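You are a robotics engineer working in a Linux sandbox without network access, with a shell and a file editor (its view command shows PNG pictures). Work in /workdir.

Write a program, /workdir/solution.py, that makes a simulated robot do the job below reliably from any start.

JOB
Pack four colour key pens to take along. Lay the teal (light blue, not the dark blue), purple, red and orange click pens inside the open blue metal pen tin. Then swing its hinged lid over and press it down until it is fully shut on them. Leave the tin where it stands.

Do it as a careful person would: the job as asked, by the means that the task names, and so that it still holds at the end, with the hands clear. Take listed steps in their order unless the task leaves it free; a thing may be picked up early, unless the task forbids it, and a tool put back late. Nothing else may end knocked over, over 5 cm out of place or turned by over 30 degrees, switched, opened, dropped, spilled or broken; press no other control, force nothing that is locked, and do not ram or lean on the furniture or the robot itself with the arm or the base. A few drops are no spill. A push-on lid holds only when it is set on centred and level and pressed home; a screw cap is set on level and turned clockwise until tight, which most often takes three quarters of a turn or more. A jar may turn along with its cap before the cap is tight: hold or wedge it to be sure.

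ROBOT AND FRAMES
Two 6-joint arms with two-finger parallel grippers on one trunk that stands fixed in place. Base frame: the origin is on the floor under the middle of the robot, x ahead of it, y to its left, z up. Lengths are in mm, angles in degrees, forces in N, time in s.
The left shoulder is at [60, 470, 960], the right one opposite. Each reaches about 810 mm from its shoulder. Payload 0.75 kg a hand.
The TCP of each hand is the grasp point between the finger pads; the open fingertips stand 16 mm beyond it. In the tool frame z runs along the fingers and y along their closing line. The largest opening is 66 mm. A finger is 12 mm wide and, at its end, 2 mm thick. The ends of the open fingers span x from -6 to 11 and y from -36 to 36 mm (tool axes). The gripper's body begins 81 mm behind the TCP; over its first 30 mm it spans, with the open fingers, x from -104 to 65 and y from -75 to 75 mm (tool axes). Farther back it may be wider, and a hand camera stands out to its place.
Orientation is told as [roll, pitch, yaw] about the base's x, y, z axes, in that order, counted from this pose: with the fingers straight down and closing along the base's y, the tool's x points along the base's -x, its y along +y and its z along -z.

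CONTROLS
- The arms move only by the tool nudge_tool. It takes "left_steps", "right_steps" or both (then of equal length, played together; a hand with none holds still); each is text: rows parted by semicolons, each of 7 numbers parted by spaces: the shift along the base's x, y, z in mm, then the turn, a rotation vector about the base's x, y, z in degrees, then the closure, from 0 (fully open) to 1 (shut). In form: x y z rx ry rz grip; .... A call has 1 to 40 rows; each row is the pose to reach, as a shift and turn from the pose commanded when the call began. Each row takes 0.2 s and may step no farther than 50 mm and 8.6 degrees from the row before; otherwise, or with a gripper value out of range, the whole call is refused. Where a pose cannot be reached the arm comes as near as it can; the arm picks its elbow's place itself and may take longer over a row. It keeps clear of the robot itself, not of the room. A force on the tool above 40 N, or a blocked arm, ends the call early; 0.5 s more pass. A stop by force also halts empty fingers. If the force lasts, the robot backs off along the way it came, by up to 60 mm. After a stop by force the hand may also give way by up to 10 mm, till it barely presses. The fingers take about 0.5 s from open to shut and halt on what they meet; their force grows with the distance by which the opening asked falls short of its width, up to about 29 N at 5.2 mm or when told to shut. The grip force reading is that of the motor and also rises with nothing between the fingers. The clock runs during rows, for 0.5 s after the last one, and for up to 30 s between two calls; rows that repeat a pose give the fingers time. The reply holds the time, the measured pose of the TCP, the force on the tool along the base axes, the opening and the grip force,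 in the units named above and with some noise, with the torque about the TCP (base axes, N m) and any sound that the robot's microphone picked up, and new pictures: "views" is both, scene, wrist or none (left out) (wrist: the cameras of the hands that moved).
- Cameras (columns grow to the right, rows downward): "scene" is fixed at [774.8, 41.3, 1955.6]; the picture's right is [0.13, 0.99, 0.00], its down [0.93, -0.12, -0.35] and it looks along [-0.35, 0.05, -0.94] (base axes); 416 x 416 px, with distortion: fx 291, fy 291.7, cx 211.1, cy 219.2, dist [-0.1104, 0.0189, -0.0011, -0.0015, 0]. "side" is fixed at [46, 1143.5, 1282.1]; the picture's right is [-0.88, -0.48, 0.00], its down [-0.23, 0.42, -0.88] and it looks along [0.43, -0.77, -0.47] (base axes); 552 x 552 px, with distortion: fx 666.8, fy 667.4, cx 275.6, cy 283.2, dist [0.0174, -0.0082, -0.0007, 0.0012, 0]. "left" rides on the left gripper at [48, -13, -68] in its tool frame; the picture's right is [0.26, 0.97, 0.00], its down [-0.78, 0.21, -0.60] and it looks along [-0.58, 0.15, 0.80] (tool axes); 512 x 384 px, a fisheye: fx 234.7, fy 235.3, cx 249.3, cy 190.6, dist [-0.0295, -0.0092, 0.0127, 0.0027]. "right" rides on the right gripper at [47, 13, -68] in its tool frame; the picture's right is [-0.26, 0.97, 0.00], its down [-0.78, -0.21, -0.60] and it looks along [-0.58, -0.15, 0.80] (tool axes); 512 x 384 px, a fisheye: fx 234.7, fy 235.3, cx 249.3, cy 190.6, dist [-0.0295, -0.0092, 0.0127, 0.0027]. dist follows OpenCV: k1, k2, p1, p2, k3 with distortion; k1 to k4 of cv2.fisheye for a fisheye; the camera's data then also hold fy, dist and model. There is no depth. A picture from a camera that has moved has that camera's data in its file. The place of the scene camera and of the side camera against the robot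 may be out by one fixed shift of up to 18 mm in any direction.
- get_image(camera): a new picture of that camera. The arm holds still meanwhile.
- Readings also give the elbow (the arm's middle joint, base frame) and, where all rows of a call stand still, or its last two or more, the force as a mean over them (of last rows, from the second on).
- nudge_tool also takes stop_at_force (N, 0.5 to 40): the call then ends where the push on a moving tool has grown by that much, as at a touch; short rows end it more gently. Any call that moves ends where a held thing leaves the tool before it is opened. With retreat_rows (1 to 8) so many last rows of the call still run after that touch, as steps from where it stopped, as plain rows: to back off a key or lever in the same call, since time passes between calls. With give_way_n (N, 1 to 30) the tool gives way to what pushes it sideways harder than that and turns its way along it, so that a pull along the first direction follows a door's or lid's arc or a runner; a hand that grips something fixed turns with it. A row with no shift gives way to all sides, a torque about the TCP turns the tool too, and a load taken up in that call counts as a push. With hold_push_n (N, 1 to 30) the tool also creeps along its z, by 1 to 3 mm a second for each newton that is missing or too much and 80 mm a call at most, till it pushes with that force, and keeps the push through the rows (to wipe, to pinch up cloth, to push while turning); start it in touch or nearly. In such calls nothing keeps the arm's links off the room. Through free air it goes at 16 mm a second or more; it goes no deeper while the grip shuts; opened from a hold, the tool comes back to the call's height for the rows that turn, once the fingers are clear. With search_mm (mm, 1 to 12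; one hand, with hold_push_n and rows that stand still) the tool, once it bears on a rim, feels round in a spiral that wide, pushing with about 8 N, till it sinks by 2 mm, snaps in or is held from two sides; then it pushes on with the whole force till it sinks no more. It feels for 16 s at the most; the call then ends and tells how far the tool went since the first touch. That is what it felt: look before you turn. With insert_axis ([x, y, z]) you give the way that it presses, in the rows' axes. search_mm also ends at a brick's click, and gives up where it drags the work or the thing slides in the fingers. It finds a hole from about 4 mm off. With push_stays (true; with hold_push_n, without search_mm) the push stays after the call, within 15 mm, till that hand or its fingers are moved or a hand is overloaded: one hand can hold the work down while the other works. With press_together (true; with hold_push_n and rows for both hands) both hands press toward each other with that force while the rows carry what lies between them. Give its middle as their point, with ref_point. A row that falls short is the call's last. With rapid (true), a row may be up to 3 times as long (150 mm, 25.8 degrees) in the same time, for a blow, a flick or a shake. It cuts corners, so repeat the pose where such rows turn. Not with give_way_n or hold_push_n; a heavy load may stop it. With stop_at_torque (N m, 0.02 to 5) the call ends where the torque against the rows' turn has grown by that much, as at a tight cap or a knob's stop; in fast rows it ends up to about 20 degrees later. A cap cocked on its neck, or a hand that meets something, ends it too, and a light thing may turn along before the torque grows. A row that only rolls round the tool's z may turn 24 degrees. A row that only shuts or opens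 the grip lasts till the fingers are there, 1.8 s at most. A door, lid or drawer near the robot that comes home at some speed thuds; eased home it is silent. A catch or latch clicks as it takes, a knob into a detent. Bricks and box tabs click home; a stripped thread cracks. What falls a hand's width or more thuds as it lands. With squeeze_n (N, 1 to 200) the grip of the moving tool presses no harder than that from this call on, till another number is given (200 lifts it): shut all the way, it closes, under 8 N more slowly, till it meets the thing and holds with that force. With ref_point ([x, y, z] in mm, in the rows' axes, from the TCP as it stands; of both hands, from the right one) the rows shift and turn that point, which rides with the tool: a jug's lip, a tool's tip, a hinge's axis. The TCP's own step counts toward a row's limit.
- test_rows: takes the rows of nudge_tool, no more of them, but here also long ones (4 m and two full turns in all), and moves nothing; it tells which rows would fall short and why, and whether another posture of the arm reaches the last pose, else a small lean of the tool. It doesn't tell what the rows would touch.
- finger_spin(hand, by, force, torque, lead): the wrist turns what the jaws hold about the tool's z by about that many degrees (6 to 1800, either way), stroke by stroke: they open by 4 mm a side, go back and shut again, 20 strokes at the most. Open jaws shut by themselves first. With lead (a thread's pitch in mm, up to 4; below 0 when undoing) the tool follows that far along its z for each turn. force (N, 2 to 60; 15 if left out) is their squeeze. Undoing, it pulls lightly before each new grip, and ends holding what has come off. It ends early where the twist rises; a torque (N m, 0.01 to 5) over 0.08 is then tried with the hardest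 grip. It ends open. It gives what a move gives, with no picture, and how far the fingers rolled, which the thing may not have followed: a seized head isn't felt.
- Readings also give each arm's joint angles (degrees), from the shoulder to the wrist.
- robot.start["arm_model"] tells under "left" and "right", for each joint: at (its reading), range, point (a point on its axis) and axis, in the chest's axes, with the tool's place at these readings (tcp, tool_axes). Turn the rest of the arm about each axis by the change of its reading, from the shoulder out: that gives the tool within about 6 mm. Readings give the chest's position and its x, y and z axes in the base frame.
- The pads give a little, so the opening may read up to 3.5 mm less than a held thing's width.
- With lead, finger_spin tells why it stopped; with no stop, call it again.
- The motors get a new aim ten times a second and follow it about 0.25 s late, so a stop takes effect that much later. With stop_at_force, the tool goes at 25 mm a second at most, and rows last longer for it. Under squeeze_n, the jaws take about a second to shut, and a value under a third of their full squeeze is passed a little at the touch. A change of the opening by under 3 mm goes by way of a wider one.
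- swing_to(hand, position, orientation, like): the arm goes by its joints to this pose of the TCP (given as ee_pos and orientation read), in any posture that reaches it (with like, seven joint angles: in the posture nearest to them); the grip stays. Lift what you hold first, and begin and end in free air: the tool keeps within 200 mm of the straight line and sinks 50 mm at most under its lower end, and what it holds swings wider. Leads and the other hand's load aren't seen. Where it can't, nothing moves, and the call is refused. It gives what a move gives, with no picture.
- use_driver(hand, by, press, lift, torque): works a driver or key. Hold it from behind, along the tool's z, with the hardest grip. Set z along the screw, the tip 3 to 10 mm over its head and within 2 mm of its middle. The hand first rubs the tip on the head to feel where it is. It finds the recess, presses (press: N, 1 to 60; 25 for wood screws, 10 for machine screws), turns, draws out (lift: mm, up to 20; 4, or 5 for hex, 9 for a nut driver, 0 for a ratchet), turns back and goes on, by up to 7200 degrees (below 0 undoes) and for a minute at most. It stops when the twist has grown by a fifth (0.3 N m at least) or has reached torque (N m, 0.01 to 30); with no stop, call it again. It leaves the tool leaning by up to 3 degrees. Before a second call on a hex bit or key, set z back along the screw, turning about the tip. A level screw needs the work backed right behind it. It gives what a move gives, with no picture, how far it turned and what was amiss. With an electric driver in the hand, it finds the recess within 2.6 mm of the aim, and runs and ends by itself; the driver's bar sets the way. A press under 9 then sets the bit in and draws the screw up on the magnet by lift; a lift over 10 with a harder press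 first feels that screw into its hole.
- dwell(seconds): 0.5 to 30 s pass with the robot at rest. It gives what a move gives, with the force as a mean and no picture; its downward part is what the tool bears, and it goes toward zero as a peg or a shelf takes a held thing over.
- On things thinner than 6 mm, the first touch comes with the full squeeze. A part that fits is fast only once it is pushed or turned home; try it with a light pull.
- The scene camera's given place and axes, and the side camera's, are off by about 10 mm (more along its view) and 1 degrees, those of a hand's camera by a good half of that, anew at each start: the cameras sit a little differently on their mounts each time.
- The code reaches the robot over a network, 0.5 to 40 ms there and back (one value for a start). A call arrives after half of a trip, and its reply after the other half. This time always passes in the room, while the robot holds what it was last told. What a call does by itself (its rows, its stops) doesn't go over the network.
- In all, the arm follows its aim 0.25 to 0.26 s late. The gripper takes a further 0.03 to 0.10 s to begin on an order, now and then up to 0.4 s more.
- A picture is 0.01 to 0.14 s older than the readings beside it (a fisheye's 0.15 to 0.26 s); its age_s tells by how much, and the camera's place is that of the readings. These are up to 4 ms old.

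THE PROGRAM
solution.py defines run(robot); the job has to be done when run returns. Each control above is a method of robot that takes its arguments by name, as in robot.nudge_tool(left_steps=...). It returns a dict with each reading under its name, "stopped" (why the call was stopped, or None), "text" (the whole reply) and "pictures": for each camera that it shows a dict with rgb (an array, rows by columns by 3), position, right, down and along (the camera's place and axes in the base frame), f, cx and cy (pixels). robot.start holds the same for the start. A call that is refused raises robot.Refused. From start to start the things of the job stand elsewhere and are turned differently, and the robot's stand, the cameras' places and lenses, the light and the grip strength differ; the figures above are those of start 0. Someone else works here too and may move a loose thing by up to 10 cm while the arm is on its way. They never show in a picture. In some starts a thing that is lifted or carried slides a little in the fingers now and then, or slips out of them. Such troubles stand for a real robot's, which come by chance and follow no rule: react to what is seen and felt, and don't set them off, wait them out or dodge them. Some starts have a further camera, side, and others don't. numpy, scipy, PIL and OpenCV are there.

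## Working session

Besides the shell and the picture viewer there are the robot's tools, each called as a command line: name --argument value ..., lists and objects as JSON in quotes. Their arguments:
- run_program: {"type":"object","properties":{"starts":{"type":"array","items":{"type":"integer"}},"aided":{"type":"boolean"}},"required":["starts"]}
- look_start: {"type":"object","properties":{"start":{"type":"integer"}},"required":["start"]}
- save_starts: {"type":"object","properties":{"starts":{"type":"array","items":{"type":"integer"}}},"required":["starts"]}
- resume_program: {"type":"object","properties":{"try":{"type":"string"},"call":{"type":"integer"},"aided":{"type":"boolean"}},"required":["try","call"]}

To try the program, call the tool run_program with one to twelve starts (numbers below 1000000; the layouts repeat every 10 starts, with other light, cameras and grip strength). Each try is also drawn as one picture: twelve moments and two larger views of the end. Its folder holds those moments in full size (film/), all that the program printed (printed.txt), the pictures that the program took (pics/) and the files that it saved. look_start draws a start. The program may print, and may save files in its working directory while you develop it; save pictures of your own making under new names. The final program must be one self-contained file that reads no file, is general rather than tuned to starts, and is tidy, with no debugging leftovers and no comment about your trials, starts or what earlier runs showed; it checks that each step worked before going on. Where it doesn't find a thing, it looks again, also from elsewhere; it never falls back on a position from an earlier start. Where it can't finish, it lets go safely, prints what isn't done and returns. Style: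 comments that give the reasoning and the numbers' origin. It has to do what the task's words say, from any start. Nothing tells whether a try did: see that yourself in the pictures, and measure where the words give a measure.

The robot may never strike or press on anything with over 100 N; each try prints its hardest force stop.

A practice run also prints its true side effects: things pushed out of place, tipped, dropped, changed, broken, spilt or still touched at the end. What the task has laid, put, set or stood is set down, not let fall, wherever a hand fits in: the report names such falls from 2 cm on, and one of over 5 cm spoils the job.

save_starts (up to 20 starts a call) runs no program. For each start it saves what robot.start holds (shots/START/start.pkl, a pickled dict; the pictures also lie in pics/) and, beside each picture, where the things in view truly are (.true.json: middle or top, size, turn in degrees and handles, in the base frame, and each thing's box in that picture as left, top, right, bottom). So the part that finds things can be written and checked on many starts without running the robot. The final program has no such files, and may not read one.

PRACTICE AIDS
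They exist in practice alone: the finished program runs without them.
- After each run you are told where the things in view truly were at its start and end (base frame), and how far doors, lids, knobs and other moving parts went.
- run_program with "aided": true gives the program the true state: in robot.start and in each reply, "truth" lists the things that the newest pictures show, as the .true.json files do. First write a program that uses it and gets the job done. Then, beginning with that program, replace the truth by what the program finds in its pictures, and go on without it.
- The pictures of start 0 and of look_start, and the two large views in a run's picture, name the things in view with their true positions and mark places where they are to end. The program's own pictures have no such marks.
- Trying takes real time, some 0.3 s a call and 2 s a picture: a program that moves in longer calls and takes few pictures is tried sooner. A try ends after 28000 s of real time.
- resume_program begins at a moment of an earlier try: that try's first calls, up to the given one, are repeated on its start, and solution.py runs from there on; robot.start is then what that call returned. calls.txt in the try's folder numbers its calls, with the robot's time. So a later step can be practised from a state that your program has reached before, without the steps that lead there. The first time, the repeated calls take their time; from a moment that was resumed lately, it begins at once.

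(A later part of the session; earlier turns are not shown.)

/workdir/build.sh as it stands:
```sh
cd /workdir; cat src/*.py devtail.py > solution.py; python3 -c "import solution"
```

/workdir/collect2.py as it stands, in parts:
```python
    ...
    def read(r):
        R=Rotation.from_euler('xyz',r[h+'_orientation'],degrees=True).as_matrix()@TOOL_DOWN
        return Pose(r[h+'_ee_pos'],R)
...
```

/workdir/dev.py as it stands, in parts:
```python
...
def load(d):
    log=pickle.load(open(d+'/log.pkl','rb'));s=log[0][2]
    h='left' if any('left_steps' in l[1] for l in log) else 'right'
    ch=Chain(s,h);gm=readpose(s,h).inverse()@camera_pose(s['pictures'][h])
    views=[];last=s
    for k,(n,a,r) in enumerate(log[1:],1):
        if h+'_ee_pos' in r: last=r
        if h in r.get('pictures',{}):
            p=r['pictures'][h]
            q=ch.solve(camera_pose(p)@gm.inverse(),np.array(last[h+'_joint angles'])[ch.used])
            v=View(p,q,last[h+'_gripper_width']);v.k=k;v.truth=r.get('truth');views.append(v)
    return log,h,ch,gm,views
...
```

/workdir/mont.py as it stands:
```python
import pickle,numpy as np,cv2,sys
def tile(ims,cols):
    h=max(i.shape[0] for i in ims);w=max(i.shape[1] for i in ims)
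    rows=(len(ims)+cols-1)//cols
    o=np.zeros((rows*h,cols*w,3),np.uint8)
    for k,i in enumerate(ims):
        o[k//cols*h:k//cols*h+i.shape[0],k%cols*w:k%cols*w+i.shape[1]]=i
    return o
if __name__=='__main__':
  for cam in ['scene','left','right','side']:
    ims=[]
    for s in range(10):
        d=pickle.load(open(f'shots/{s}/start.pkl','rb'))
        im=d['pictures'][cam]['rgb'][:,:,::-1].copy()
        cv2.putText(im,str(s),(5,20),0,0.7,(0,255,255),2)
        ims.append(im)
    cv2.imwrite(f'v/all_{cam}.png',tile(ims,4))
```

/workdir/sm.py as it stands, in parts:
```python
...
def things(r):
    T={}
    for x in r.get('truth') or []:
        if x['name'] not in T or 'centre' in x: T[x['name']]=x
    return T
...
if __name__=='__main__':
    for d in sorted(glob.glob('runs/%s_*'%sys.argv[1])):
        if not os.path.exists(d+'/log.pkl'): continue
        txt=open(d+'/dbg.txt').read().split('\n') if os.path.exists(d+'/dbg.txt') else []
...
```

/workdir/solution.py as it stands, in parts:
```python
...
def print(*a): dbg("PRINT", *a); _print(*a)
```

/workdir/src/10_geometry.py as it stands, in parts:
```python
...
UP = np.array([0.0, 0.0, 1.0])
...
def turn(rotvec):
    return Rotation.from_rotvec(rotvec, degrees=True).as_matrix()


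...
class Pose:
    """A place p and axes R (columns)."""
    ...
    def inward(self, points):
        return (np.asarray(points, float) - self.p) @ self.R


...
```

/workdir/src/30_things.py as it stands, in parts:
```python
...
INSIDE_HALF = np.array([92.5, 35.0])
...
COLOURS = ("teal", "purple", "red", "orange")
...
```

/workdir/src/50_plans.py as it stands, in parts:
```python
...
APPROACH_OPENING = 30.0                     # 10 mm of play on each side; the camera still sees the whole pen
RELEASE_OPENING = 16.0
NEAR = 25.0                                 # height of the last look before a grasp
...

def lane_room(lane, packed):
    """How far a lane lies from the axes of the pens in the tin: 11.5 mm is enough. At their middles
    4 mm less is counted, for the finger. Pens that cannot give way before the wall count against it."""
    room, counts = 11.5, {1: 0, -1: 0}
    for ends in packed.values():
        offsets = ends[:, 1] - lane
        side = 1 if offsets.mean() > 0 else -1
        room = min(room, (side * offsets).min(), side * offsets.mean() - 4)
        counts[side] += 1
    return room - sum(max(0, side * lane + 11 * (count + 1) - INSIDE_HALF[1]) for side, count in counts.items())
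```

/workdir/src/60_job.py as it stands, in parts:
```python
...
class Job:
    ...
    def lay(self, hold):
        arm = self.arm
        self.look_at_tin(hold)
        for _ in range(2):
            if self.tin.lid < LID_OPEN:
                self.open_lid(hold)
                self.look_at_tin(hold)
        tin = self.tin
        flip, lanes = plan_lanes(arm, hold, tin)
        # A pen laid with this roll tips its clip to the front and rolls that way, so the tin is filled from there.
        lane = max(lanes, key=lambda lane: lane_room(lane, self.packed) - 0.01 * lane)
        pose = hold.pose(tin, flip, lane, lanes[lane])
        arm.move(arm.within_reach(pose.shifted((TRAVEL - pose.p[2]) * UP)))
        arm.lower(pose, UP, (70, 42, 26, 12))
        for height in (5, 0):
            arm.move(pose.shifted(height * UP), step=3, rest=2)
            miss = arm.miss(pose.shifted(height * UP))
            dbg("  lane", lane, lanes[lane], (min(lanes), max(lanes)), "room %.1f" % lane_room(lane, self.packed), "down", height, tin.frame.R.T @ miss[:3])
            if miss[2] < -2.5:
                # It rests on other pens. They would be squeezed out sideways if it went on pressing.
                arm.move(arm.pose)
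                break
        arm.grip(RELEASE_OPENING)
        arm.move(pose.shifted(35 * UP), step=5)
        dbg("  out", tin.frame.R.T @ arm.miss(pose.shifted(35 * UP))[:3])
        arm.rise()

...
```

View /workdir/runs/017_start204/film.png

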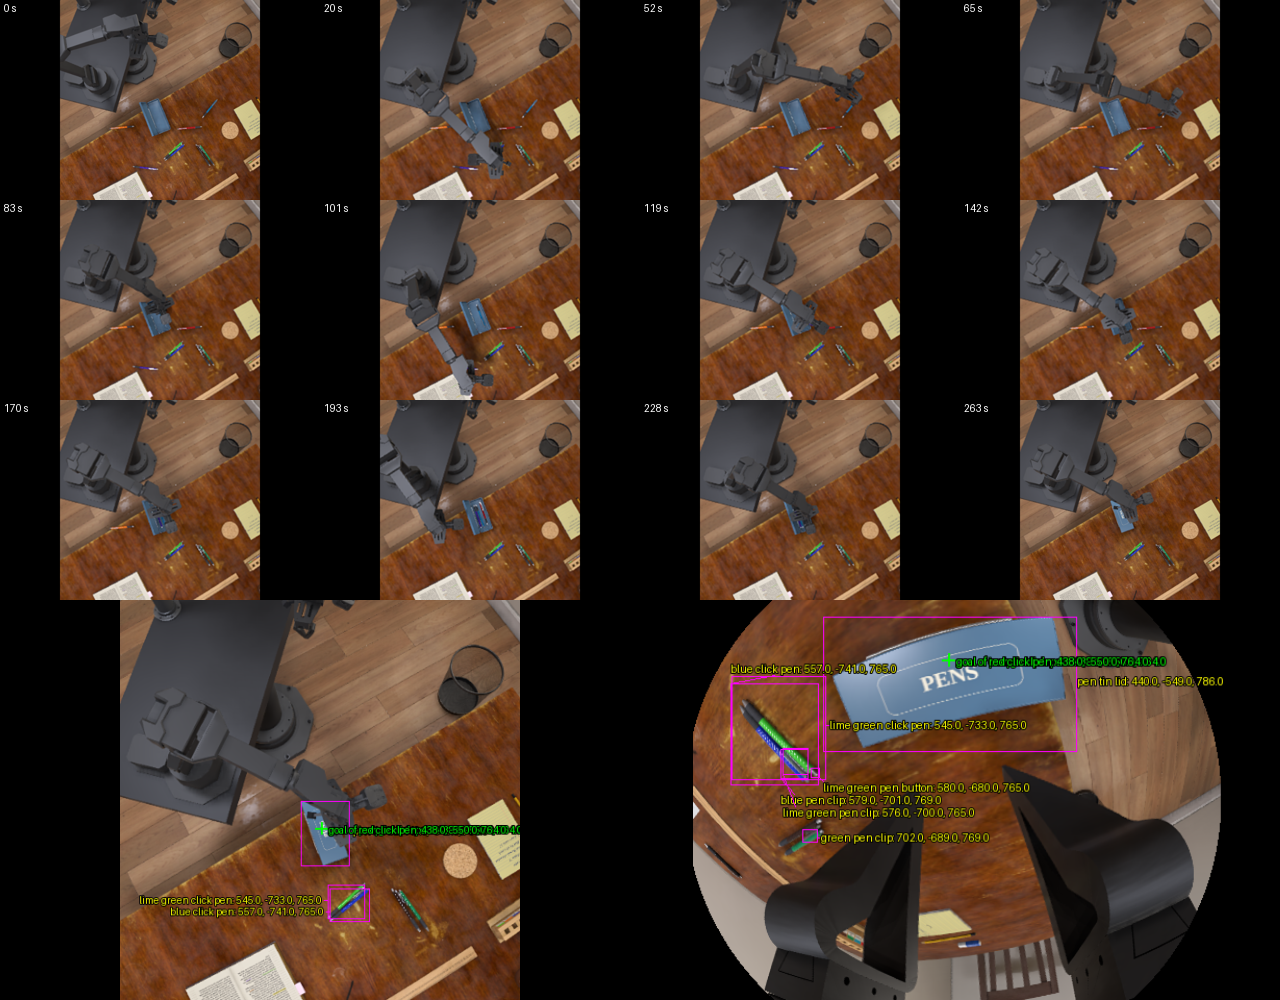

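run_program --starts '[204,200]' --aided true

```text
start 204: the program ran to its end; ended at 258 s after 155 calls; force stops 0; side effects: none; picture: runs/018_start204/film.png
truly, at the start (base frame, mm): teal click pen middle [699.0, -452.0, 765.0], turned -117.0 degrees; pen tin top [421.0, -562.0, 764.0], turned 126.0 degrees; purple click pen middle [415.0, -861.0, 765.0], turned -172.0 degrees; orange click pen middle [236.0, -674.0, 765.0], turned 20.0 degrees; red click pen middle [614.0, -584.0, 765.0], turned 19.0 degrees; pen tin lid middle [375.0, -595.0, 821.0], turned to 115.0 degrees (shut 0.0, open 115.0); pen tin middle [421.0, -562.0, 772.0], turned 126.0 degrees
truly, at the end (base frame, mm): teal click pen middle [458.0, -533.0, 769.0], turned 123.0 degrees; pen tin top [438.0, -552.0, 764.0], turned 125.0 degrees; purple click pen middle [413.0, -563.0, 769.0], turned 128.0 degrees; orange click pen middle [440.0, -553.0, 769.0], turned -56.0 degrees; red click pen middle [426.0, -560.0, 769.0], turned -55.0 degrees; pen tin lid middle [439.0, -551.0, 786.0], turned to -0.0 degrees (shut 0.0, open 115.0); pen tin middle [438.0, -552.0, 772.0], turned 125.0 degrees; orange pen clip middle [409.0, -520.0, 766.0], turned to -0.0 degrees (shut 0.0, open 9.0); purple pen clip middle [435.0, -602.0, 766.0], turned to -0.0 degrees (shut 0.0, open 9.0); red pen button middle [389.0, -508.0, 769.0], slid to -0.0 (shut 0.0, open 8.0); blue pen clip middle [579.0, -701.0, 769.0], turned to -0.0 degrees (shut 0.0, open 9.0); lime green pen clip middle [576.0, -700.0, 765.0], turned to -0.0 degrees (shut 0.0, open 9.0); lime green click pen middle [545.0, -733.0, 765.0], turned -124.0 degrees; blue click pen middle [557.0, -741.0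, 765.0], turned -127.0 degrees; green pen clip middle [702.0, -689.0, 769.0], turned to -0.0 degrees (shut 0.0, open 9.0); brown click pen middle [719.0, -719.0, 765.0], turned -43.0 degrees
truly, parts that move: pen tin lid turns from 0 (shut) to 115 (open) degrees: 115 at the start, -0 to 115 on the way, -0 at the end; red pen button slides from 0 (shut) to 8 (open) mm: -0 at the start, -0 to -0 on the way, -0 at the end; blue pen clip turns from 0 (shut) to 9 (open) degrees: -0 at the start, -0 to -0 on the way, -0 at the end; purple pen clip turns from 0 (shut) to 9 (open) degrees: -0 at the start, -0 to -0 on the way, -0 at the end; orange pen clip turns from 0 (shut) to 9 (open) degrees: -0 at the start, -0 to -0 on the way, -0 at the end; red pen clip turns from 0 (shut) to 9 (open) degrees: -0 at the start, -0 to -0 on the way, -0 at the end; tabbed bible pages turns from 0 (shut) to 180 (open) degrees: -0 at the start, -0 to -0 on the way, -0 at the end; bible cover turns from 180 (shut) to 0 (open) degrees: 0 at the start, 0 to 0 on the way, 0 at the end
real 398 s cpu 26 s calls 156

start 200: the program ran to its end; ended at 260 s after 155 calls; force stops 0; side effects: none; picture: runs/018_start200/film.png
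truly, at the start (base frame, mm): teal click pen middle [315.0, 693.0, 765.0], turned -134.0 degrees; pen tin top [558.0, 504.0, 764.0], turned 58.0 degrees; purple click pen middle [713.0, 506.0, 765.0], turned -112.0 degrees; orange click pen middle [632.0, 328.0, 765.0], turned -32.0 degrees; red click pen middle [422.0, 556.0, 765.0], turned 167.0 degrees; pen tin lid middle [511.0, 533.0, 821.0], turned to 115.0 degrees (shut 0.0, open 115.0); red pen clip middle [465.0, 546.0, 772.0], turned to -0.0 degrees (shut 0.0, open 9.0); pen tin middle [558.0, 504.0, 772.0], turned 58.0 degrees; teal pen clip middle [347.0, 725.0, 772.0], turned to -0.0 degrees (shut 0.0, open 9.0); orange pen clip middle [594.0, 352.0, 772.0], turned to -0.0 degrees (shut 0.0, open 9.0)
truly, at the end (base frame, mm): teal click pen middle [598.0, 478.0, 769.0], turned -117.0 degrees; pen tin top [576.0, 495.0, 764.0], turned 61.0 degrees; purple click pen middle [551.0, 504.0, 769.0], turned -120.0 degrees; orange click pen middle [566.0, 505.0, 769.0], turned 60.0 degrees; red click pen middle [580.0, 490.0, 769.0], turned -121.0 degrees; pen tin lid middle [578.0, 494.0, 786.0], turned to -0.0 degrees (shut 0.0, open 115.0); pen tin middle [576.0, 495.0, 772.0], turned 61.0 degrees; teal pen clip middle [624.0, 515.0, 766.0], turned to -0.0 degrees (shut 0.0, open 9.0); orange pen clip middle [538.0, 470.0, 773.0], turned to -0.0 degrees (shut 0.0, open 9.0); red pen clip middle [597.0, 531.0, 766.0], turned to -0.0 degrees (shut 0.0, open 9.0); purple pen clip middle [579.0, 540.0, 766.0], turned to -0.0 degrees (shut 0.0, open 9.0); orange pen button middle [534.0, 450.0, 769.0], slid to -0.0 (shut 0.0, open 8.0); lime green click pen middle [662.0, 616.0, 765.0], turned -34.0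 degrees; blue click pen middle [670.0, 628.0, 765.0], turned -37.0 degrees; lime green pen clip middle [629.0, 647.0, 765.0], turned to -0.0 degrees (shut 0.0, open 9.0); blue pen clip middle [630.0, 650.0, 769.0], turned to -0.0 degrees (shut 0.0, open 9.0)
truly, parts that move: pen tin lid turns from 0 (shut) to 115 (open) degrees: 115 at the start, -0 to 115 on the way, -0 at the end; red pen clip turns from 0 (shut) to 9 (open) degrees: -0 at the start, -0 to -0 on the way, -0 at the end; teal pen clip turns from 0 (shut) to 9 (open) degrees: -0 at the start, -0 to -0 on the way, -0 at the end; orange pen clip turns from 0 (shut) to 9 (open) degrees: -0 at the start, -0 to -0 on the way, -0 at the end; blue pen clip turns from 0 (shut) to 9 (open) degrees: -0 at the start, -0 to -0 on the way, -0 at the end; purple pen clip turns from 0 (shut) to 9 (open) degrees: -0 at the start, -0 to -0 on the way, -0 at the end; green pen clip turns from 0 (shut) to 9 (open) degrees: -0 at the start, -0 to -0 on the way, -0 at the end; left table drawer slides from 0 (shut) to 300 (open) mm: 0 at the start, 0 to 0 on the way, 0 at the end
real 404 s cpu 27 s calls 156
```

```bash
cd /workdir; python3 sm.py 018; cat tr2.py mv.py
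```

```text
018_start200 -15/11.5 0/11.5 -11/11.5 7/6.7 | 48 tin[ 2 -1  1] 77 tin[ 5 -3  1] 106 tin[ 6 -3  0] 135 tin[ 5 -2  1]
018_start204 -13/11.5 2/11.5 -7/11.5 -14/7.3 | 77 tin[ 4  3 -1] 106 tin[5 2 0] 135 tin[7 4 1]
import sys,pickle,numpy as np
from dev import *
def trace(d):
    log,h,ch,gm,views=load(d)
    last={}
    for k,(n,a,r) in enumerate(log):
        t=r.get('truth')
        if not t: continue
        T={}
        for x in t:
            if x['name'] not in T or 'centre' in x: T[x['name']]=x
        if 'pen tin' not in T: continue
        x=T['pen tin'];F=Pose(np.r_[x.get('centre',x.get('top'))[:2],760],turn(x['yaw']*UP))
        out=[]
        for c in COLOURS:
            p=T.get(c+' click pen')
            if not p: continue
            m=F.inward(p['centre'])
            if abs(m[0])>110 or abs(m[1])>45 or m[2]>30: continue
            v=np.r_[m,wrap(p['yaw']-x['yaw'],180),p['tilt']]
            cl=T.get(c+' pen clip');ang=''
            if cl:
                dd=F.R.T@(np.array(cl['centre'])-p['centre']);al=heading(p['yaw']-x['yaw']);dd=dd-al*(al@dd)
                ang='clip %.0f'%np.degrees(np.arctan2(dd[1],dd[2]))
            if c not in last or np.abs(v-last[c]).max()>1.2: out.append('%s %s %s;'%(c,v,ang));last[c]=v
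        if out: print(k,'op',r.get(h+'_gripper_width'),*out)
trace(sys.argv[1])
import sys
from dev import *
def moves(d,a,b):
    log,h,cal,views=loadrun(d);ch=cal.chain
    cmd=readpose(log[0][2],h)
    for k,(n,args,r) in enumerate(log[1:],1):
        if n=='nudge_tool':
            rows=np.array([[float(x) for x in row.split()] for row in args[h+'_steps'].split(';')])
            o=cmd@TCP;cmd=Pose(o.p+rows[-1,:3],turn(rows[-1,3:6])@o.R)@TCP.inverse()
            if r['stopped']: cmd=readpose(r,h)
        if h+'_ee_pos' not in r or not a<=k<=b or n=='get_image': continue
        rp=readpose(r,h);q=ch.solve(rp,np.array(r[h+'_joint angles'])[ch.used]);qc=ch.solve(cmd,q)
        print(k,n[:5],len(rows) if n=='nudge_tool' else '','true',cal.tips(q).p,'cmd-read',cmd.p-rp.p,'q',q,'dq',None if qc is None else qc-q,'F',np.array(r[h+'_contact_force']),'op',r[h+'_gripper_width'])
if __name__=='__main__': moves(sys.argv[1],int(sys.argv[2]),int(sys.argv[3]))
```

```bash
cd /workdir; for s in 200 204; do python3 tr2.py runs/018_start$s; grep -E "lane" runs/018_start$s/dbg.txt; done; python3 mv.py runs/018_start200 74 78;  python3 mv.py runs/018_start200 103 107; python3 mv.py runs/018_start204 74 78
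```

```text
45 op 8.6 teal [ -3.8 -16.5  25.    1.    2. ] clip 7;
46 op 8.6 teal [ -3.8 -16.5  17.    1.    2. ] clip 4;
47 op 8.6 teal [ -3.8 -16.5  13.    1.    2. ] clip 3;
48 op 15.6 teal [ -4.1 -16.5   9.   -1.   25. ] clip -29;
49 op 15.6 teal [ -4.1 -16.5   9.   -2.   30. ] clip -36;
74 op 8.7 purple [-5.3 -0.9 22.   1.  29. ] clip -24;
75 op 8.7 purple [-6.9  1.7 14.   1.  29. ] clip -24;
76 op 8.7 purple [-6.3  0.9  9.   0.  30. ] clip -32;
77 op 15.6 teal [ -4.4 -24.5   9.   -1.  113. ] clip -114; purple [-6.1  4.6  9.  -2.  36. ] clip -36;
78 op 15.6 purple [-6.6  5.4  9.  -2.  30. ] clip -32;
103 op 8.8 red [-4.8 -9.7 23.   1.   2. ] clip -3;
104 op 8.8 red [ -3.3 -12.3  18.    1.    2. ] clip -6;
105 op 8.8 red [ -4.2 -12.8  13.    1.    2. ] clip -2;
106 op 15.8 teal [ -3.7 -27.6   9.    3.  106. ] clip -106; purple [ -4.3  19.5   9.    4.  113. ] clip -113; red [-3.3 -4.2  9.   0.  90. ] clip 90;
132 op 8.9 purple [-4.4 21.7  9.   3.  99. ] clip -97; orange [ 2.2  8.2 22.  -1.  15. ] clip -90;
133 op 8.9 purple [ -4.4  21.7   9.    2.  112. ] clip -113; orange [ 2.2  8.2 15.  -1.  12. ] clip -22;
134 op 8.9 red [ -2.8  -5.1   9.   -1.  113. ] clip 113; orange [ 3.2  6.5 11.  -1.  10. ] clip -12;
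135 op 15.4 teal [ -4.7 -26.6   9.    2.  113. ] clip -112; purple [ -4.2  26.2   9.   -1.  112. ] clip -116; red [ -3.3  -6.4   9.   -2.  112. ] clip 113; orange [ 3.9 13.6  9.  -1.  59. ] clip 57;
153 op 36.0 orange [ 3.9 13.6  9.  -1.  61. ] clip 59;
[46]   lane -15 0 (-15, 17) room 11.5 down 5 [0.3 0.  0.6]
[47]   lane -15 0 (-15, 17) room 11.5 down 0 [-0.   0.1 -0.3]
[75]   lane 0 12 (-13, 17) room 11.5 down 5 [ 1.1 -1.6  0.4]
[76]   lane 0 12 (-13, 17) room 11.5 down 0 [ 1.3 -1.6  0.2]
[104]   lane -11 6 (-13, 17) room 11.5 down 5 [ 0.1  0.  -0.1]
[105]   lane -11 6 (-13, 17) room 11.5 down 0 [-0.2  0.5 -0.1]
[133]   lane 7 12 (-13, 17) room 6.7 down 5 [-0.2 -1.6 -0.2]
[134]   lane 7 12 (-13, 17) room 6.7 down 0 [-1.4 -0.  -1. ]
45 op 8.7 teal [  3.6 -13.7  23.   -1.   11. ] clip 11;
46 op 8.7 teal [  4.2 -12.9  15.   -1.   11. ] clip 11;
47 op 8.7 teal [  3.4 -12.3  10.   -1.   10. ] clip 6;
48 op 15.7 teal [  3.8 -13.7   9.    1.   18. ] clip -17;
49 op 15.7 teal [  4.1 -15.1   9.    1.   30. ] clip -30;
74 op 8.9 purple [ 3.6 -0.1 27.   0.   9. ] clip -5;
75 op 8.9 purple [ 5.6  1.  18.   0.   9. ] clip -12;
76 op 8.9 purple [ 4.2  0.7 13.   0.   9. ] clip -12;
77 op 15.6 teal [  3.8 -23.    9.    1.  113. ] clip -115; purple [ 3.4  8.6  9.  -1.  90. ] clip 90;
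103 op 8.5 red [-2.3 -6.9 25.   0.   3. ] clip -4;
104 op 8.5 red [-2.5 -9.1 19.   0.   3. ] clip -11;
105 op 8.5 red [ -3.1 -10.   14.    0.    3. ] clip -4;
106 op 15.9 teal [  3.7 -26.6   9.   -2.  111. ] clip -115; purple [  4.2  15.2   9.    0.  113. ] clip 113; red [-1.1 -1.7  9.  -2.  57. ] clip 59;
107 op 15.9 red [-1.1 -1.7  9.  -1.  60. ] clip 55;
132 op 8.6 orange [ -3.1 -17.2  25.    0.    6. ] clip -11;
133 op 8.6 orange [ -2.3 -14.1  19.    0.    6. ] clip -11;
134 op 8.6 orange [ -2.3 -14.1  14.    0.    6. ] clip -6;
135 op 15.8 purple [  5.9  27.6   9.    3.  112. ] clip 117; red [-0.3 10.   9.   0.  60. ] clip 58; orange [-1.7 -2.5  9.  -1.  90. ] clip 90;
153 op 36.0 teal [  4.1 -27.3   9.   -2.  113. ] clip -114; red [  0.3  14.4   9.    0.  113. ] clip 113; orange [ -2.   -1.1   9.   -1.  113. ] clip 112;
[46]   lane -13 3 (-13, 17) room 11.5 down 5 [-0.6 -1.6  0.4]
[47]   lane -13 3 (-13, 17) room 11.5 down 0 [-0.8 -1.7  1. ]
[75]   lane 2 6 (-15, 17) room 11.5 down 5 [-1.  -0.6  0.7]
[76]   lane 2 6 (-15, 17) room 11.5 down 0 [-0.5 -0.2  0.9]
[104]   lane -7 6 (-15, 17) room 11.5 down 5 [-0.2  0.8  0.3]
[105]   lane -7 6 (-15, 17) room 11.5 down 0 [0.1 0.9 0.2]
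[133]   lane -14 3 (-15, 17) room 7.3 down 5 [ 0.8 -1.4 -0.5]
[134]   lane -14 3 (-15, 17) room 7.3 down 0 [ 0.8 -1.3 -0.9]
74 nudge 6 true [547.1 486.4 783.5] cmd-read [-0.4  0.3 -2.3] q [  6.   41.7  79.6 -19.7  63.6  75.1] dq [-0.3  0.1  0.2  0.6 -0.5 -0.5] F [3.6 0.7 5.2] op 8.7
75 nudge 5 true [544.1 486.7 775.5] cmd-read [ 1.6  0.5 -1.9] q [  6.   42.   80.8 -20.   62.2  75.7] dq [-0.4  0.4 -0.6  0.9  0.  -1. ] F [4.2 0.9 5.6] op 8.7
76 nudge 4 true [544.  486.5 770.7] cmd-read [ 1.6  0.6 -2.1] q [  6.1  42.5  80.9 -20.2  61.6  76.1] dq [-0.5  0.5 -0.7  1.   0.  -1.2] F [3.  0.4 5.5] op 8.7
77 nudge 3 true [543.9 486.8 770.7] cmd-read [ 1.7  0.3 -2.1] q [  6.   42.5  80.9 -20.2  61.6  76. ] dq [-0.4  0.5 -0.7  1.1  0.1 -1.1] F [ 6.5  0.3 -0.2] op 15.6
78 nudge 10 true [542.7 487.  803. ] cmd-read [ 9.3 -0.5 22. ] q [  6.   39.2  80.1 -19.4  65.8  74.1] dq [-0.4 -2.3 -0.7  0.9 -0.  -0.8] F [ 4.4 -1.5 -8.9] op 15.6
103 nudge 6 true [569.6 498.3 778.8] cmd-read [4.4 1.1 1.6] q [ 0.7 44.7 73.  -9.8 63.9 67.5] dq [-0.5  0.3 -1.   0.9  0.1 -0.8] F [-11.8   0.5   4.7] op 8.8
104 nudge 4 true [572.1 498.1 774. ] cmd-read [4.4 1.2 1.4] q [ 0.7 45.3 72.7 -9.7 63.2 67.5] dq [-0.4  0.3 -0.9  0.8 -0.  -0.8] F [-9.3  0.8  5.1] op 8.8
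105 nudge 4 true [572.6 498.1 769.1] cmd-read [3.9 1.2 1.3] q [ 0.7 45.9 72.7 -9.7 62.5 67.5] dq [-0.4  0.2 -0.8  0.8  0.  -0.7] F [-7.7 -0.3  3.8] op 8.8
106 nudge 3 true [573.4 498.4 768.7] cmd-read [3.1 0.9 1.7] q [ 0.7 45.9 72.6 -9.8 62.4 67.6] dq [-0.4  0.1 -0.7  0.8  0.2 -0.8] F [-2.3  0.   4.3] op 15.8
107 nudge 10 true [572.8 499.4 804.3] cmd-read [ 9.9 -0.1 24.1] q [ 0.6 42.6 71.6 -9.6 66.9 66.9] dq [-0.4 -2.3 -0.8  1.  -0.  -0.7] F [ 3.4  0.2 -8.8] op 15.8
74 nudge 6 true [ 417.1 -560.2  781.8] cmd-read [ 0.4 -0.9 -4. ] q [-11.5  23.4 112.1  -6.7  47.3  51.5] dq [-0.3  0.9 -0.6  0.4  0.2 -0.3] F [2.3 0.1 5.5] op 8.9
75 nudge 5 true [ 415.6 -560.1  772.3] cmd-read [ 1.4 -1.4 -3.3] q [-11.5  24.8 112.3  -6.9  46.2  51.9] dq [-0.3  0.8 -0.6  0.2  0.  -0.2] F [-0.4  0.9  5.4] op 8.9
76 nudge 4 true [ 416.2 -560.2  767.1] cmd-read [ 0.8 -1.3 -3.1] q [-11.5  25.5 112.3  -6.9  45.3  52.1] dq [-0.2  0.7 -0.5  0.2  0.1 -0.2] F [1.7 0.6 6.2] op 8.9
77 nudge 3 true [ 416.3 -561.   766.5] cmd-read [ 0.7 -0.5 -2.5] q [-11.5  25.5 112.5  -7.1  44.9  52.3] dq [-0.2  0.7 -0.7  0.4  0.5 -0.4] F [-3.4  1.4  4.6] op 15.6
78 nudge 10 true [ 414.5 -561.3  801.9] cmd-read [ 9.  -1.6 13.5] q [-11.5  20.3 112.3  -6.8  50.1  51.7] dq [-0.2 -1.3 -1.3  0.6  0.9 -0.5] F [ -1.2   0.6 -10. ] op 15.6
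```

```bash
cd /workdir; cat exp2.py | head -80; for d in runs/014_start32 runs/015_start32 runs/016_start32; do echo $d; cat $d/printed.txt | cut -c1-200 | head -30; done; ls runs | sed -n '1,14p' | tr '\n' ' '
```

```text
import numpy as np
def show(r,tag):
    T={x['name']:x for x in r['truth']}
    print(tag,'t',r['time'],'op',r['right_gripper_width'],'f',r['right_grasp_force'],[(n[:6],T[n].get('centre',T[n].get('top')),T[n]['yaw'],T[n].get('tilt')) for n in ('pen tin','teal click pen','purple click pen') if n in T])
def run(robot):
    show(robot.start,'start')
    for w in SEQ:
        r=robot.nudge_tool(right_steps=';'.join('0 0 0 0 0 0 %.4f'%(1-x/66) for x in w),views='none');show(r,w)
    show(robot.dwell(seconds=2),'end')
runs/014_start32
start t 139.4 op 8.6 f 33.0 [('pen ti', [422.0, -527.0, 772.0], 23.0, 0), ('teal c', [425.0, -542.0, 769.0], -157.0, 2), ('purple', [421.0, -524.0, 772.0], 22.0, 7)]
[18] t 140.6 op 17.6 f 0.0 [('pen ti', [422.0, -527.0, 772.0], 23.0, 0), ('teal c', [425.0, -541.0, 769.0], -157.0, 30), ('purple', [421.0, -524.0, 769.0], 21.0, 113)]
end t 143.2 op 17.6 f 0.1 [('pen ti', [422.0, -527.0, 772.0], 23.0, 0), ('teal c', [425.0, -541.0, 769.0], -157.0, 30), ('purple', [421.0, -524.0, 769.0], 21.0, 113)]
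runs/015_start32
start t 139.4 op 8.6 f 33.0 [('pen ti', [422.0, -527.0, 772.0], 23.0, 0), ('teal c', [425.0, -542.0, 769.0], -157.0, 2), ('purple', [421.0, -524.0, 772.0], 22.0, 7)]
[14] t 140.7 op 13.6 f 0.0 [('pen ti', [422.0, -527.0, 772.0], 23.0, 0), ('teal c', [430.0, -553.0, 769.0], -156.0, 104), ('purple', [420.0, -523.0, 769.0], 19.0, 90)]
end t 143.2 op 13.6 f 0.1 [('pen ti', [422.0, -527.0, 772.0], 23.0, 0), ('teal c', [430.0, -553.0, 769.0], -156.0, 104), ('purple', [421.0, -523.0, 769.0], 19.0, 90)]
runs/016_start32
start t 139.4 op 8.6 f 33.0 [('pen ti', [422.0, -527.0, 772.0], 23.0, 0), ('teal c', [425.0, -542.0, 769.0], -157.0, 2), ('purple', [421.0, -524.0, 772.0], 22.0, 7)]
[16] t 140.6 op 15.6 f 0.0 [('pen ti', [422.0, -527.0, 772.0], 23.0, 0), ('teal c', [425.0, -541.0, 769.0], -157.0, 28), ('purple', [422.0, -526.0, 769.0], 22.0, 90)]
[16] t 141.4 op 15.6 f 0.1 [('pen ti', [422.0, -527.0, 772.0], 23.0, 0), ('teal c', [425.0, -541.0, 769.0], -157.0, 30), ('purple', [422.0, -526.0, 769.0], 22.0, 90)]
[10] t 142.3 op 10.1 f 1.5 [('pen ti', [422.0, -527.0, 772.0], 23.0, 0), ('teal c', [425.0, -541.0, 769.0], -157.0, 30), ('purple', [421.0, -525.0, 769.0], 23.0, 86)]
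[12] t 143.6 op 12.0 f 0.1 [('pen ti', [422.0, -527.0, 772.0], 23.0, 0), ('teal c', [425.0, -541.0, 769.0], -157.0, 30), ('purple', [421.0, -525.0, 769.0], 23.0, 92)]
[12] t 144.3 op 12.0 f 0.0 [('pen ti', [422.0, -527.0, 772.0], 23.0, 0), ('teal c', [425.0, -541.0, 769.0], -157.0, 30), ('purple', [421.0, -525.0, 769.0], 23.0, 91)]
[17] t 145.2 op 16.9 f 0.1 [('pen ti', [422.0, -527.0, 772.0], 23.0, 0), ('teal c', [425.0, -541.0, 769.0], -157.0, 30), ('purple', [421.0, -525.0, 769.0], 23.0, 90)]
[17] t 146.0 op 16.9 f 0.1 [('pen ti', [422.0, -527.0, 772.0], 23.0, 0), ('teal c', [425.0, -541.0, 769.0], -157.0, 30), ('purple', [421.0, -525.0, 769.0], 23.0, 90)]
end t 148.5 op 16.4 f 0.0 [('pen ti', [422.0, -527.0, 772.0], 23.0, 0), ('teal c', [425.0, -541.0, 769.0], -157.0, 30), ('purple', [421.0, -525.0, 769.0], 23.0, 90)]
002_start5 003_start6 004_start0 004_start1 004_start2 004_start3 004_start4 004_start5 004_start6 004_start7 004_start8 004_start9 005_start0 006_start3 
```

```bash
cd /workdir; sed -n '46,49p;75,78p;104,107p;133,136p' runs/018_start200/calls.txt | tr '\n' '|'; cat > exp3.py <<'EOF'
import numpy as np
H='left'
def show(r,tag):
    T={}
    for x in r['truth']:
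        if x['name'] not in T or 'centre' in x: T[x['name']]=x
    print(tag,'t',r['time'],'op',r[H+'_gripper_width'],'f',r[H+'_grasp_force'],[(n[:3],T[n].get('centre',T[n].get('top')),T[n]['yaw'],T[n].get('tilt')) for n in ('pen tin','teal click pen','purple click pen','red click pen') if n in T])
def run(robot):
    show(robot.start,'start')
    for w in SEQ:
        k={}
        if isinstance(w,tuple): w,k=w
        r=robot.nudge_tool(**{H+'_steps':';'.join('0 0 0 0 0 0 %.4f'%(1-x/66) for x in w)},views='none',**k);show(r,w)
EOF
(cat exp3.py; echo 'SEQ=[[16]]') > solution.py
```

```text
46 84.0 s nudge_tool|47 85.3 s nudge_tool|48 86.7 s nudge_tool|49 89.2 s nudge_tool|75 128.8 s nudge_tool|76 130.2 s nudge_tool|77 131.9 s nudge_tool|78 134.5 s nudge_tool|104 175.8 s nudge_tool|105 177.2 s nudge_tool|106 178.5 s nudge_tool|107 181.1 s nudge_tool|133 222.4 s nudge_tool|134 223.7 s nudge_tool|135 225.1 s nudge_tool|136 227.6 s nudge_tool|
```

resume_program --try "018_start200" --call 105 --aided true

```text
start 200: the program ran to its end; ended at 178 s after 1 calls; force stops 0; side effects: none; picture: runs/019_start200/film.png
truly, at the start (base frame, mm): teal click pen middle [315.0, 693.0, 765.0], turned -134.0 degrees; pen tin top [558.0, 504.0, 764.0], turned 58.0 degrees; purple click pen middle [713.0, 506.0, 765.0], turned -112.0 degrees; orange click pen middle [632.0, 328.0, 765.0], turned -32.0 degrees; red click pen middle [422.0, 556.0, 765.0], turned 167.0 degrees; pen tin lid middle [511.0, 533.0, 821.0], turned to 115.0 degrees (shut 0.0, open 115.0); red pen clip middle [465.0, 546.0, 772.0], turned to -0.0 degrees (shut 0.0, open 9.0); pen tin middle [558.0, 504.0, 772.0], turned 58.0 degrees; teal pen clip middle [347.0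, 725.0, 772.0], turned to -0.0 degrees (shut 0.0, open 9.0); orange pen clip middle [594.0, 352.0, 772.0], turned to -0.0 degrees (shut 0.0, open 9.0)
truly, at the end (base frame, mm): teal click pen middle [591.0, 482.0, 769.0], turned -116.0 degrees; pen tin top [568.0, 497.0, 764.0], turned 62.0 degrees; purple click pen middle [561.0, 499.0, 769.0], turned -127.0 degrees; orange click pen middle [632.0, 328.0, 765.0], turned -32.0 degrees; red click pen middle [577.0, 490.0, 770.0], turned -121.0 degrees; pen tin lid middle [519.0, 524.0, 821.0], turned to 114.8 degrees (shut 0.0, open 115.0); pen tin middle [568.0, 497.0, 772.0], turned 62.0 degrees; purple pen clip middle [593.0, 531.0, 766.0], turned to -0.0 degrees (shut 0.0, open 9.0); teal pen clip middle [617.0, 519.0, 766.0], turned to -0.0 degrees (shut 0.0, open 9.0); orange pen clip middle [594.0, 352.0, 772.0], turned to -0.0 degrees (shut 0.0, open 9.0); lime green click pen middle [662.0, 616.0, 765.0], turned -34.0 degrees; blue click pen middle [670.0, 628.0, 765.0], turned -37.0 degrees; blue pen clip middle [630.0, 650.0, 769.0], turned to -0.0 degrees (shut 0.0, open 9.0); green pen clip middle [618.0, 773.0, 769.0], turned to -0.0 degrees (shut 0.0, open 9.0); brown click pen middle [648.0, 790.0, 765.0], turned 47.0 degrees; right table drawer middle [820.0, 354.0, 670.0], slid to 0.0 (shut 0.0, open 300.0)
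truly, parts that move: pen tin lid turns from 0 (shut) to 115 (open) degrees: 115 at the start, 114.8 to 115 on the way, 114.8 at the end; red pen clip turns from 0 (shut) to 9 (open) degrees: -0 at the start, -0 to -0 on the way, -0 at the end; teal pen clip turns from 0 (shut) to 9 (open) degrees: -0 at the start, -0 to -0 on the way, -0 at the end; orange pen clip turns from 0 (shut) to 9 (open) degrees: -0 at the start, -0 to -0 on the way, -0 at the end; blue pen clip turns from 0 (shut) to 9 (open) degrees: -0 at the start, -0 to -0 on the way, -0 at the end; purple pen clip turns from 0 (shut) to 9 (open) degrees: -0 at the start, -0 to -0 on the way, -0 at the end; green pen clip turns from 0 (shut) to 9 (open) degrees: -0 at the start, -0 to -0 on the way, -0 at the end; left table drawer slides from 0 (shut) to 300 (open) mm: 0 at the start, 0 to 0 on the way, 0 at the end
start t 176.6 op 8.5 f 31.1 [('pen', [569.0, 497.0, 772.0], 63.0, 0), ('tea', [588.0, 484.0, 769.0], -118.0, 113), ('pur', [565.0, 496.0, 769.0], -127.0, 112), ('red', [575.0, 491.0, 776.0], -119.0, 6)]
[16] t 177.8 op 15.6 f 0.0 [('pen', [568.0, 497.0, 772.0], 62.0, 0), ('tea', [591.0, 482.0, 769.0], -116.0, 112), ('pur', [561.0, 499.0, 769.0], -127.0, 113), ('red', [577.0, 490.0, 770.0], -121.0, 61)]
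```

```bash
cd /workdir; (cat exp3.py; echo 'SEQ=[[16,16,16]]') > solution.py
```

```text
(no output)
```

resume_program --try "018_start200" --call 105 --aided true

```text
start 200: the program ran to its end; ended at 178 s after 1 calls; force stops 0; side effects: pen purple does not stay where it was left; picture: runs/020_start200/film.png
truly, at the start (base frame, mm): teal click pen middle [315.0, 693.0, 765.0], turned -134.0 degrees; pen tin top [558.0, 504.0, 764.0], turned 58.0 degrees; purple click pen middle [713.0, 506.0, 765.0], turned -112.0 degrees; orange click pen middle [632.0, 328.0, 765.0], turned -32.0 degrees; red click pen middle [422.0, 556.0, 765.0], turned 167.0 degrees; pen tin lid middle [511.0, 533.0, 821.0], turned to 115.0 degrees (shut 0.0, open 115.0); red pen clip middle [465.0, 546.0, 772.0], turned to -0.0 degrees (shut 0.0, open 9.0); pen tin middle [558.0, 504.0, 772.0], turned 58.0 degrees; teal pen clip middle [347.0, 725.0, 772.0], turned to -0.0 degrees (shut 0.0, open 9.0); orange pen clip middle [594.0, 352.0, 772.0], turned to -0.0 degrees (shut 0.0, open 9.0)
truly, at the end (base frame, mm): teal click pen middle [591.0, 482.0, 769.0], turned -116.0 degrees; pen tin top [568.0, 497.0, 764.0], turned 62.0 degrees; purple click pen middle [561.0, 499.0, 769.0], turned -127.0 degrees; orange click pen middle [632.0, 328.0, 765.0], turned -32.0 degrees; red click pen middle [577.0, 490.0, 770.0], turned -121.0 degrees; pen tin lid middle [519.0, 524.0, 821.0], turned to 114.8 degrees (shut 0.0, open 115.0); pen tin middle [568.0, 497.0, 772.0], turned 62.0 degrees; red pen clip middle [606.0, 525.0, 774.0], turned to -0.0 degrees (shut 0.0, open 9.0); purple pen clip middle [593.0, 531.0, 766.0], turned to -0.0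 degrees (shut 0.0, open 9.0); orange pen clip middle [594.0, 352.0, 772.0], turned to -0.0 degrees (shut 0.0, open 9.0); lime green click pen middle [662.0, 616.0, 765.0], turned -34.0 degrees; blue click pen middle [670.0, 628.0, 765.0], turned -37.0 degrees; blue pen clip middle [630.0, 650.0, 769.0], turned to -0.0 degrees (shut 0.0, open 9.0); brown click pen middle [648.0, 790.0, 765.0], turned 47.0 degrees; right table drawer middle [820.0, 354.0, 670.0], slid to 0.0 (shut 0.0, open 300.0); green click pen middle [642.0, 811.0, 765.0], turned 49.0 degrees
truly, parts that move: pen tin lid turns from 0 (shut) to 115 (open) degrees: 115 at the start, 114.8 to 115 on the way, 114.8 at the end; red pen clip turns from 0 (shut) to 9 (open) degrees: -0 at the start, -0 to -0 on the way, -0 at the end; teal pen clip turns from 0 (shut) to 9 (open) degrees: -0 at the start, -0 to -0 on the way, -0 at the end; orange pen clip turns from 0 (shut) to 9 (open) degrees: -0 at the start, -0 to -0 on the way, -0 at the end; purple pen clip turns from 0 (shut) to 9 (open) degrees: -0 at the start, -0 to -0 on the way, -0 at the end; blue pen clip turns from 0 (shut) to 9 (open) degrees: -0 at the start, -0 to -0 on the way, -0 at the end; right table drawer slides from 0 (shut) to 300 (open) mm: 0 at the start, 0 to 0 on the way, 0 at the end
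start t 176.6 op 8.5 f 31.1 [('pen', [569.0, 497.0, 772.0], 63.0, 0), ('tea', [588.0, 484.0, 769.0], -118.0, 113), ('pur', [565.0, 496.0, 769.0], -127.0, 112), ('red', [575.0, 491.0, 776.0], -119.0, 6)]
[16, 16, 16] t 177.7 op 15.6 f 0.0 [('pen', [568.0, 497.0, 772.0], 62.0, 0), ('tea', [591.0, 482.0, 769.0], -116.0, 112), ('pur', [561.0, 499.0, 769.0], -127.0, 113), ('red', [577.0, 490.0, 770.0], -121.0, 61)]
```

```bash
cd /workdir; cat > rel.py <<'EOF'
import sys
from dev import *
from sm import things
for pat in sys.argv[1:]:
  for d in sorted(glob.glob('runs/%s_*'%pat)):
    if not os.path.exists(d+'/log.pkl'): continue
    log=pickle.load(open(d+'/log.pkl','rb'))
    h='left' if any('left_steps' in l[1] for l in log) else 'right'
    for k in range(2,len(log)):
        a,b=log[k-1][2],log[k][2]
        if h+'_gripper_width' not in a or h+'_gripper_width' not in b: continue
        if not (a[h+'_gripper_width']<10 and 11<b[h+'_gripper_width']<22): continue
        A,B=things(a),things(b)
        if 'pen tin' not in A or 'pen tin' not in B: continue
        x=A['pen tin'];F=Pose(np.r_[x.get('centre',x.get('top'))[:2],760],turn(x['yaw']*UP))
        dt=F.inward(np.r_[B['pen tin'].get('centre',B['pen tin'].get('top'))[:2],760])
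        P=[]
        for c in COLOURS:
            n=c+' click pen'
            if n in A and n in B:
                p,q=F.inward(A[n]['centre']),F.inward(B[n]['centre'])
                if abs(p[0])<60 and abs(p[1])<40: P.append((p,q,A[n]['tilt'],B[n]['tilt']))
        if len(P)<2: continue
        held=P[-1][0]
        print(d[5:].replace('_start','/'),k,'dt %.1f'%(b['time']-a['time']),'op %.0f'%b[h+'_gripper_width'],'lane %.0f z %.0f'%(held[1],held[2]),'tin %.0f'%dt[1],'|',' '.join('%.0f>%.0f(%d>%d)'%(p[1]-held[1],q[1]-held[1],t0,t1) for p,q,t0,t1 in sorted(P,key=lambda p:p[0][1])))
EOF
python3 rel.py 010 018
```

```text
010/31 78 dt 1.3 op 14 lane 9 z 12 tin 0 | -19>-19(30>30) 0>1(12>0)
010/31 108 dt 1.4 op 14 lane -0 z 17 tin 0 | -11>-28(30>55) 0>3(5>30) 10>24(5>113)
010/31 137 dt 1.3 op 14 lane -12 z 12 tin -6 | -16>-21(55>51) 0>-1(1>0) 15>15(30>112) 36>33(113>113)
010/32 77 dt 1.5 op 14 lane 3 z 12 tin 0 | -17>-30(6>113) 0>2(7>55)
010/32 106 dt 1.4 op 14 lane -13 z 13 tin -2 | -14>-19(113>112) 0>3(4>28) 22>21(113>113)
010/32 136 dt 1.4 op 14 lane 3 z 17 tin -8 | -31>-36(113>113) -10>-13(32>90) 0>4(7>23) 9>14(112>112)
010/33 79 dt 1.3 op 14 lane 1 z 16 tin 0 | -16>-17(0>0) 0>6(20>79)
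010/33 108 dt 1.1 op 14 lane -3 z 15 tin 0 | -13>-15(0>113) 0>2(4>24) 12>21(112>112)
010/33 137 dt 1.4 op 14 lane -8 z 17 tin -5 | -11>-16(97>113) 0>-1(9>0) 9>11(30>103) 27>24(113>113)
010/35 100 dt 1.2 op 13 lane 1 z 10 tin -3 | -25>-27(113>113) 0>3(9>74)
010/35 129 dt 1.4 op 14 lane -8 z 12 tin -1 | -16>-21(113>102) 0>1(7>30) 15>22(90>113)
010/35 160 dt 1.3 op 14 lane 4 z 16 tin 0 | -30>-31(102>102) -14>-17(50>100) 0>0(5>5) 12>21(105>113)
010/37 79 dt 1.8 op 14 lane 3 z 13 tin 0 | -18>-28(2>113) 0>2(22>60)
010/37 108 dt 1.8 op 14 lane -10 z 12 tin -5 | -15>-22(113>112) 0>-1(7>11) 15>24(60>113)
010/37 139 dt 1.3 op 14 lane 6 z 13 tin -1 | -34>-34(113>112) -13>-21(0>42) 0>0(18>30) 13>20(112>112)
010/39 81 dt 1.5 op 14 lane 4 z 11 tin 0 | -17>-19(2>0) 0>1(6>3)
010/39 112 dt 1.1 op 14 lane 19 z 14 tin -2 | -34>-44(0>68) -15>-29(0>104) 0>-2(29>30)
010/39 141 dt 1.3 op 14 lane 4 z 12 tin -8 | -30>-36(113>113) -12>-22(111>113) 0>1(7>30) 16>18(30>30)
010/40 78 dt 1.3 op 14 lane 14 z 11 tin -2 | -18>-20(113>112) 0>0(2>8)
010/40 107 dt 1.1 op 14 lane -17 z 14 tin -2 | 0>0(1>0) 12>20(112>112) 33>41(0>103)
010/40 136 dt 2.1 op 14 lane -5 z 16 tin 0 | -11>-14(0>90) 0>4(7>30) 10>18(112>112) 31>31(103>103)
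010/44 77 dt 1.4 op 14 lane 14 z 16 tin 0 | -18>-18(113>112) 0>6(21>8)
010/44 106 dt 1.3 op 14 lane -17 z 10 tin -1 | 0>2(1>37) 14>22(113>112) 31>42(81>30)
010/44 136 dt 1.4 op 14 lane -2 z 19 tin -9 | -9>-16(65>113) 0>-2(3>46) 9>6(111>112) 29>22(30>32)
010/46 80 dt 1.3 op 14 lane 10 z 15 tin 0 | -17>-18(112>112) 0>3(14>30)
010/46 109 dt 1.3 op 14 lane 1 z 15 tin -4 | -11>-15(97>113) 0>2(12>0) 12>16(30>30)
010/46 141 dt 1.4 op 14 lane -1 z 18 tin 0 | -10>-18(106>113) 0>-1(2>18) 9>10(5>19) 22>30(30>30)
018/200 77 dt 1.7 op 16 lane 1 z 9 tin -6 | -17>-31(30>113) 0>-2(30>36)
018/200 106 dt 1.3 op 16 lane -13 z 13 tin -7 | -12>-21(112>106) 0>2(2>90) 18>26(30>113)
018/200 135 dt 1.4 op 15 lane 6 z 11 tin -5 | -34>-38(106>113) -12>-18(113>112) 0>2(10>59) 15>14(113>112)
018/204 77 dt 1.1 op 16 lane 1 z 13 tin -5 | -16>-29(30>113) 0>3(9>90)
018/204 106 dt 1.4 op 16 lane -10 z 14 tin -5 | -13>-22(113>111) 0>3(3>57) 19>20(90>113)
018/204 135 dt 1.3 op 16 lane -14 z 14 tin -8 | -13>-21(111>112) 0>4(6>90) 12>16(60>60) 29>34(113>112)
```

```bash
cd /workdir; python3 - <<'EOF'
p='src/50_plans.py'; s=open(p).read()
s=s.replace("RELEASE_OPENING = 16.0","RELEASE_OPENING = 13.0")
s=s[:s.index('def lane_room')]+'''def lane_cost(lane, packed):
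    """By how many mm a pen laid in this lane would crowd the others. The opening fingers push pens
    18 mm away. Toward the hinge these roll off, so the tin is filled from there; the front finger
    overhangs, pins a pen to the floor and drags the tin along, as does a row that meets the wall."""
    cost, counts = -0.1 * lane, {1: 0, -1: 0}
    for ends in packed.values():
        offsets = ends[:, 1] - lane
        side = 1 if offsets.mean() > 0 else -1
        counts[side] += 1
        cost += max(0, 11 - (abs(offsets.mean()) + (side * offsets).min()) / 2)
        cost += 0.4 * max(0, 18 + offsets.mean()) * (side < 0)
    return cost + sum(max(0, side * lane + 18 + 10.5 * count - 5 - INSIDE_HALF[1]) for side, count in counts.items() if count)
'''
open(p,'w').write(s)
p='src/60_job.py'; s=open(p).read()
s=s.replace('''        # A pen laid with this roll tips its clip to the front and rolls that way, so the tin is filled from there.
        lane = max(lanes, key=lambda lane: lane_room(lane, self.packed) - 0.01 * lane)
''','''        lane = min(lanes, key=lambda lane: lane_cost(lane, self.packed))
''').replace('lane_room(lane, self.packed), "down"','lane_cost(lane, self.packed), "down"')
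open(p,'w').write(s)
EOF
sh build.sh
```

```text
(no output)
```

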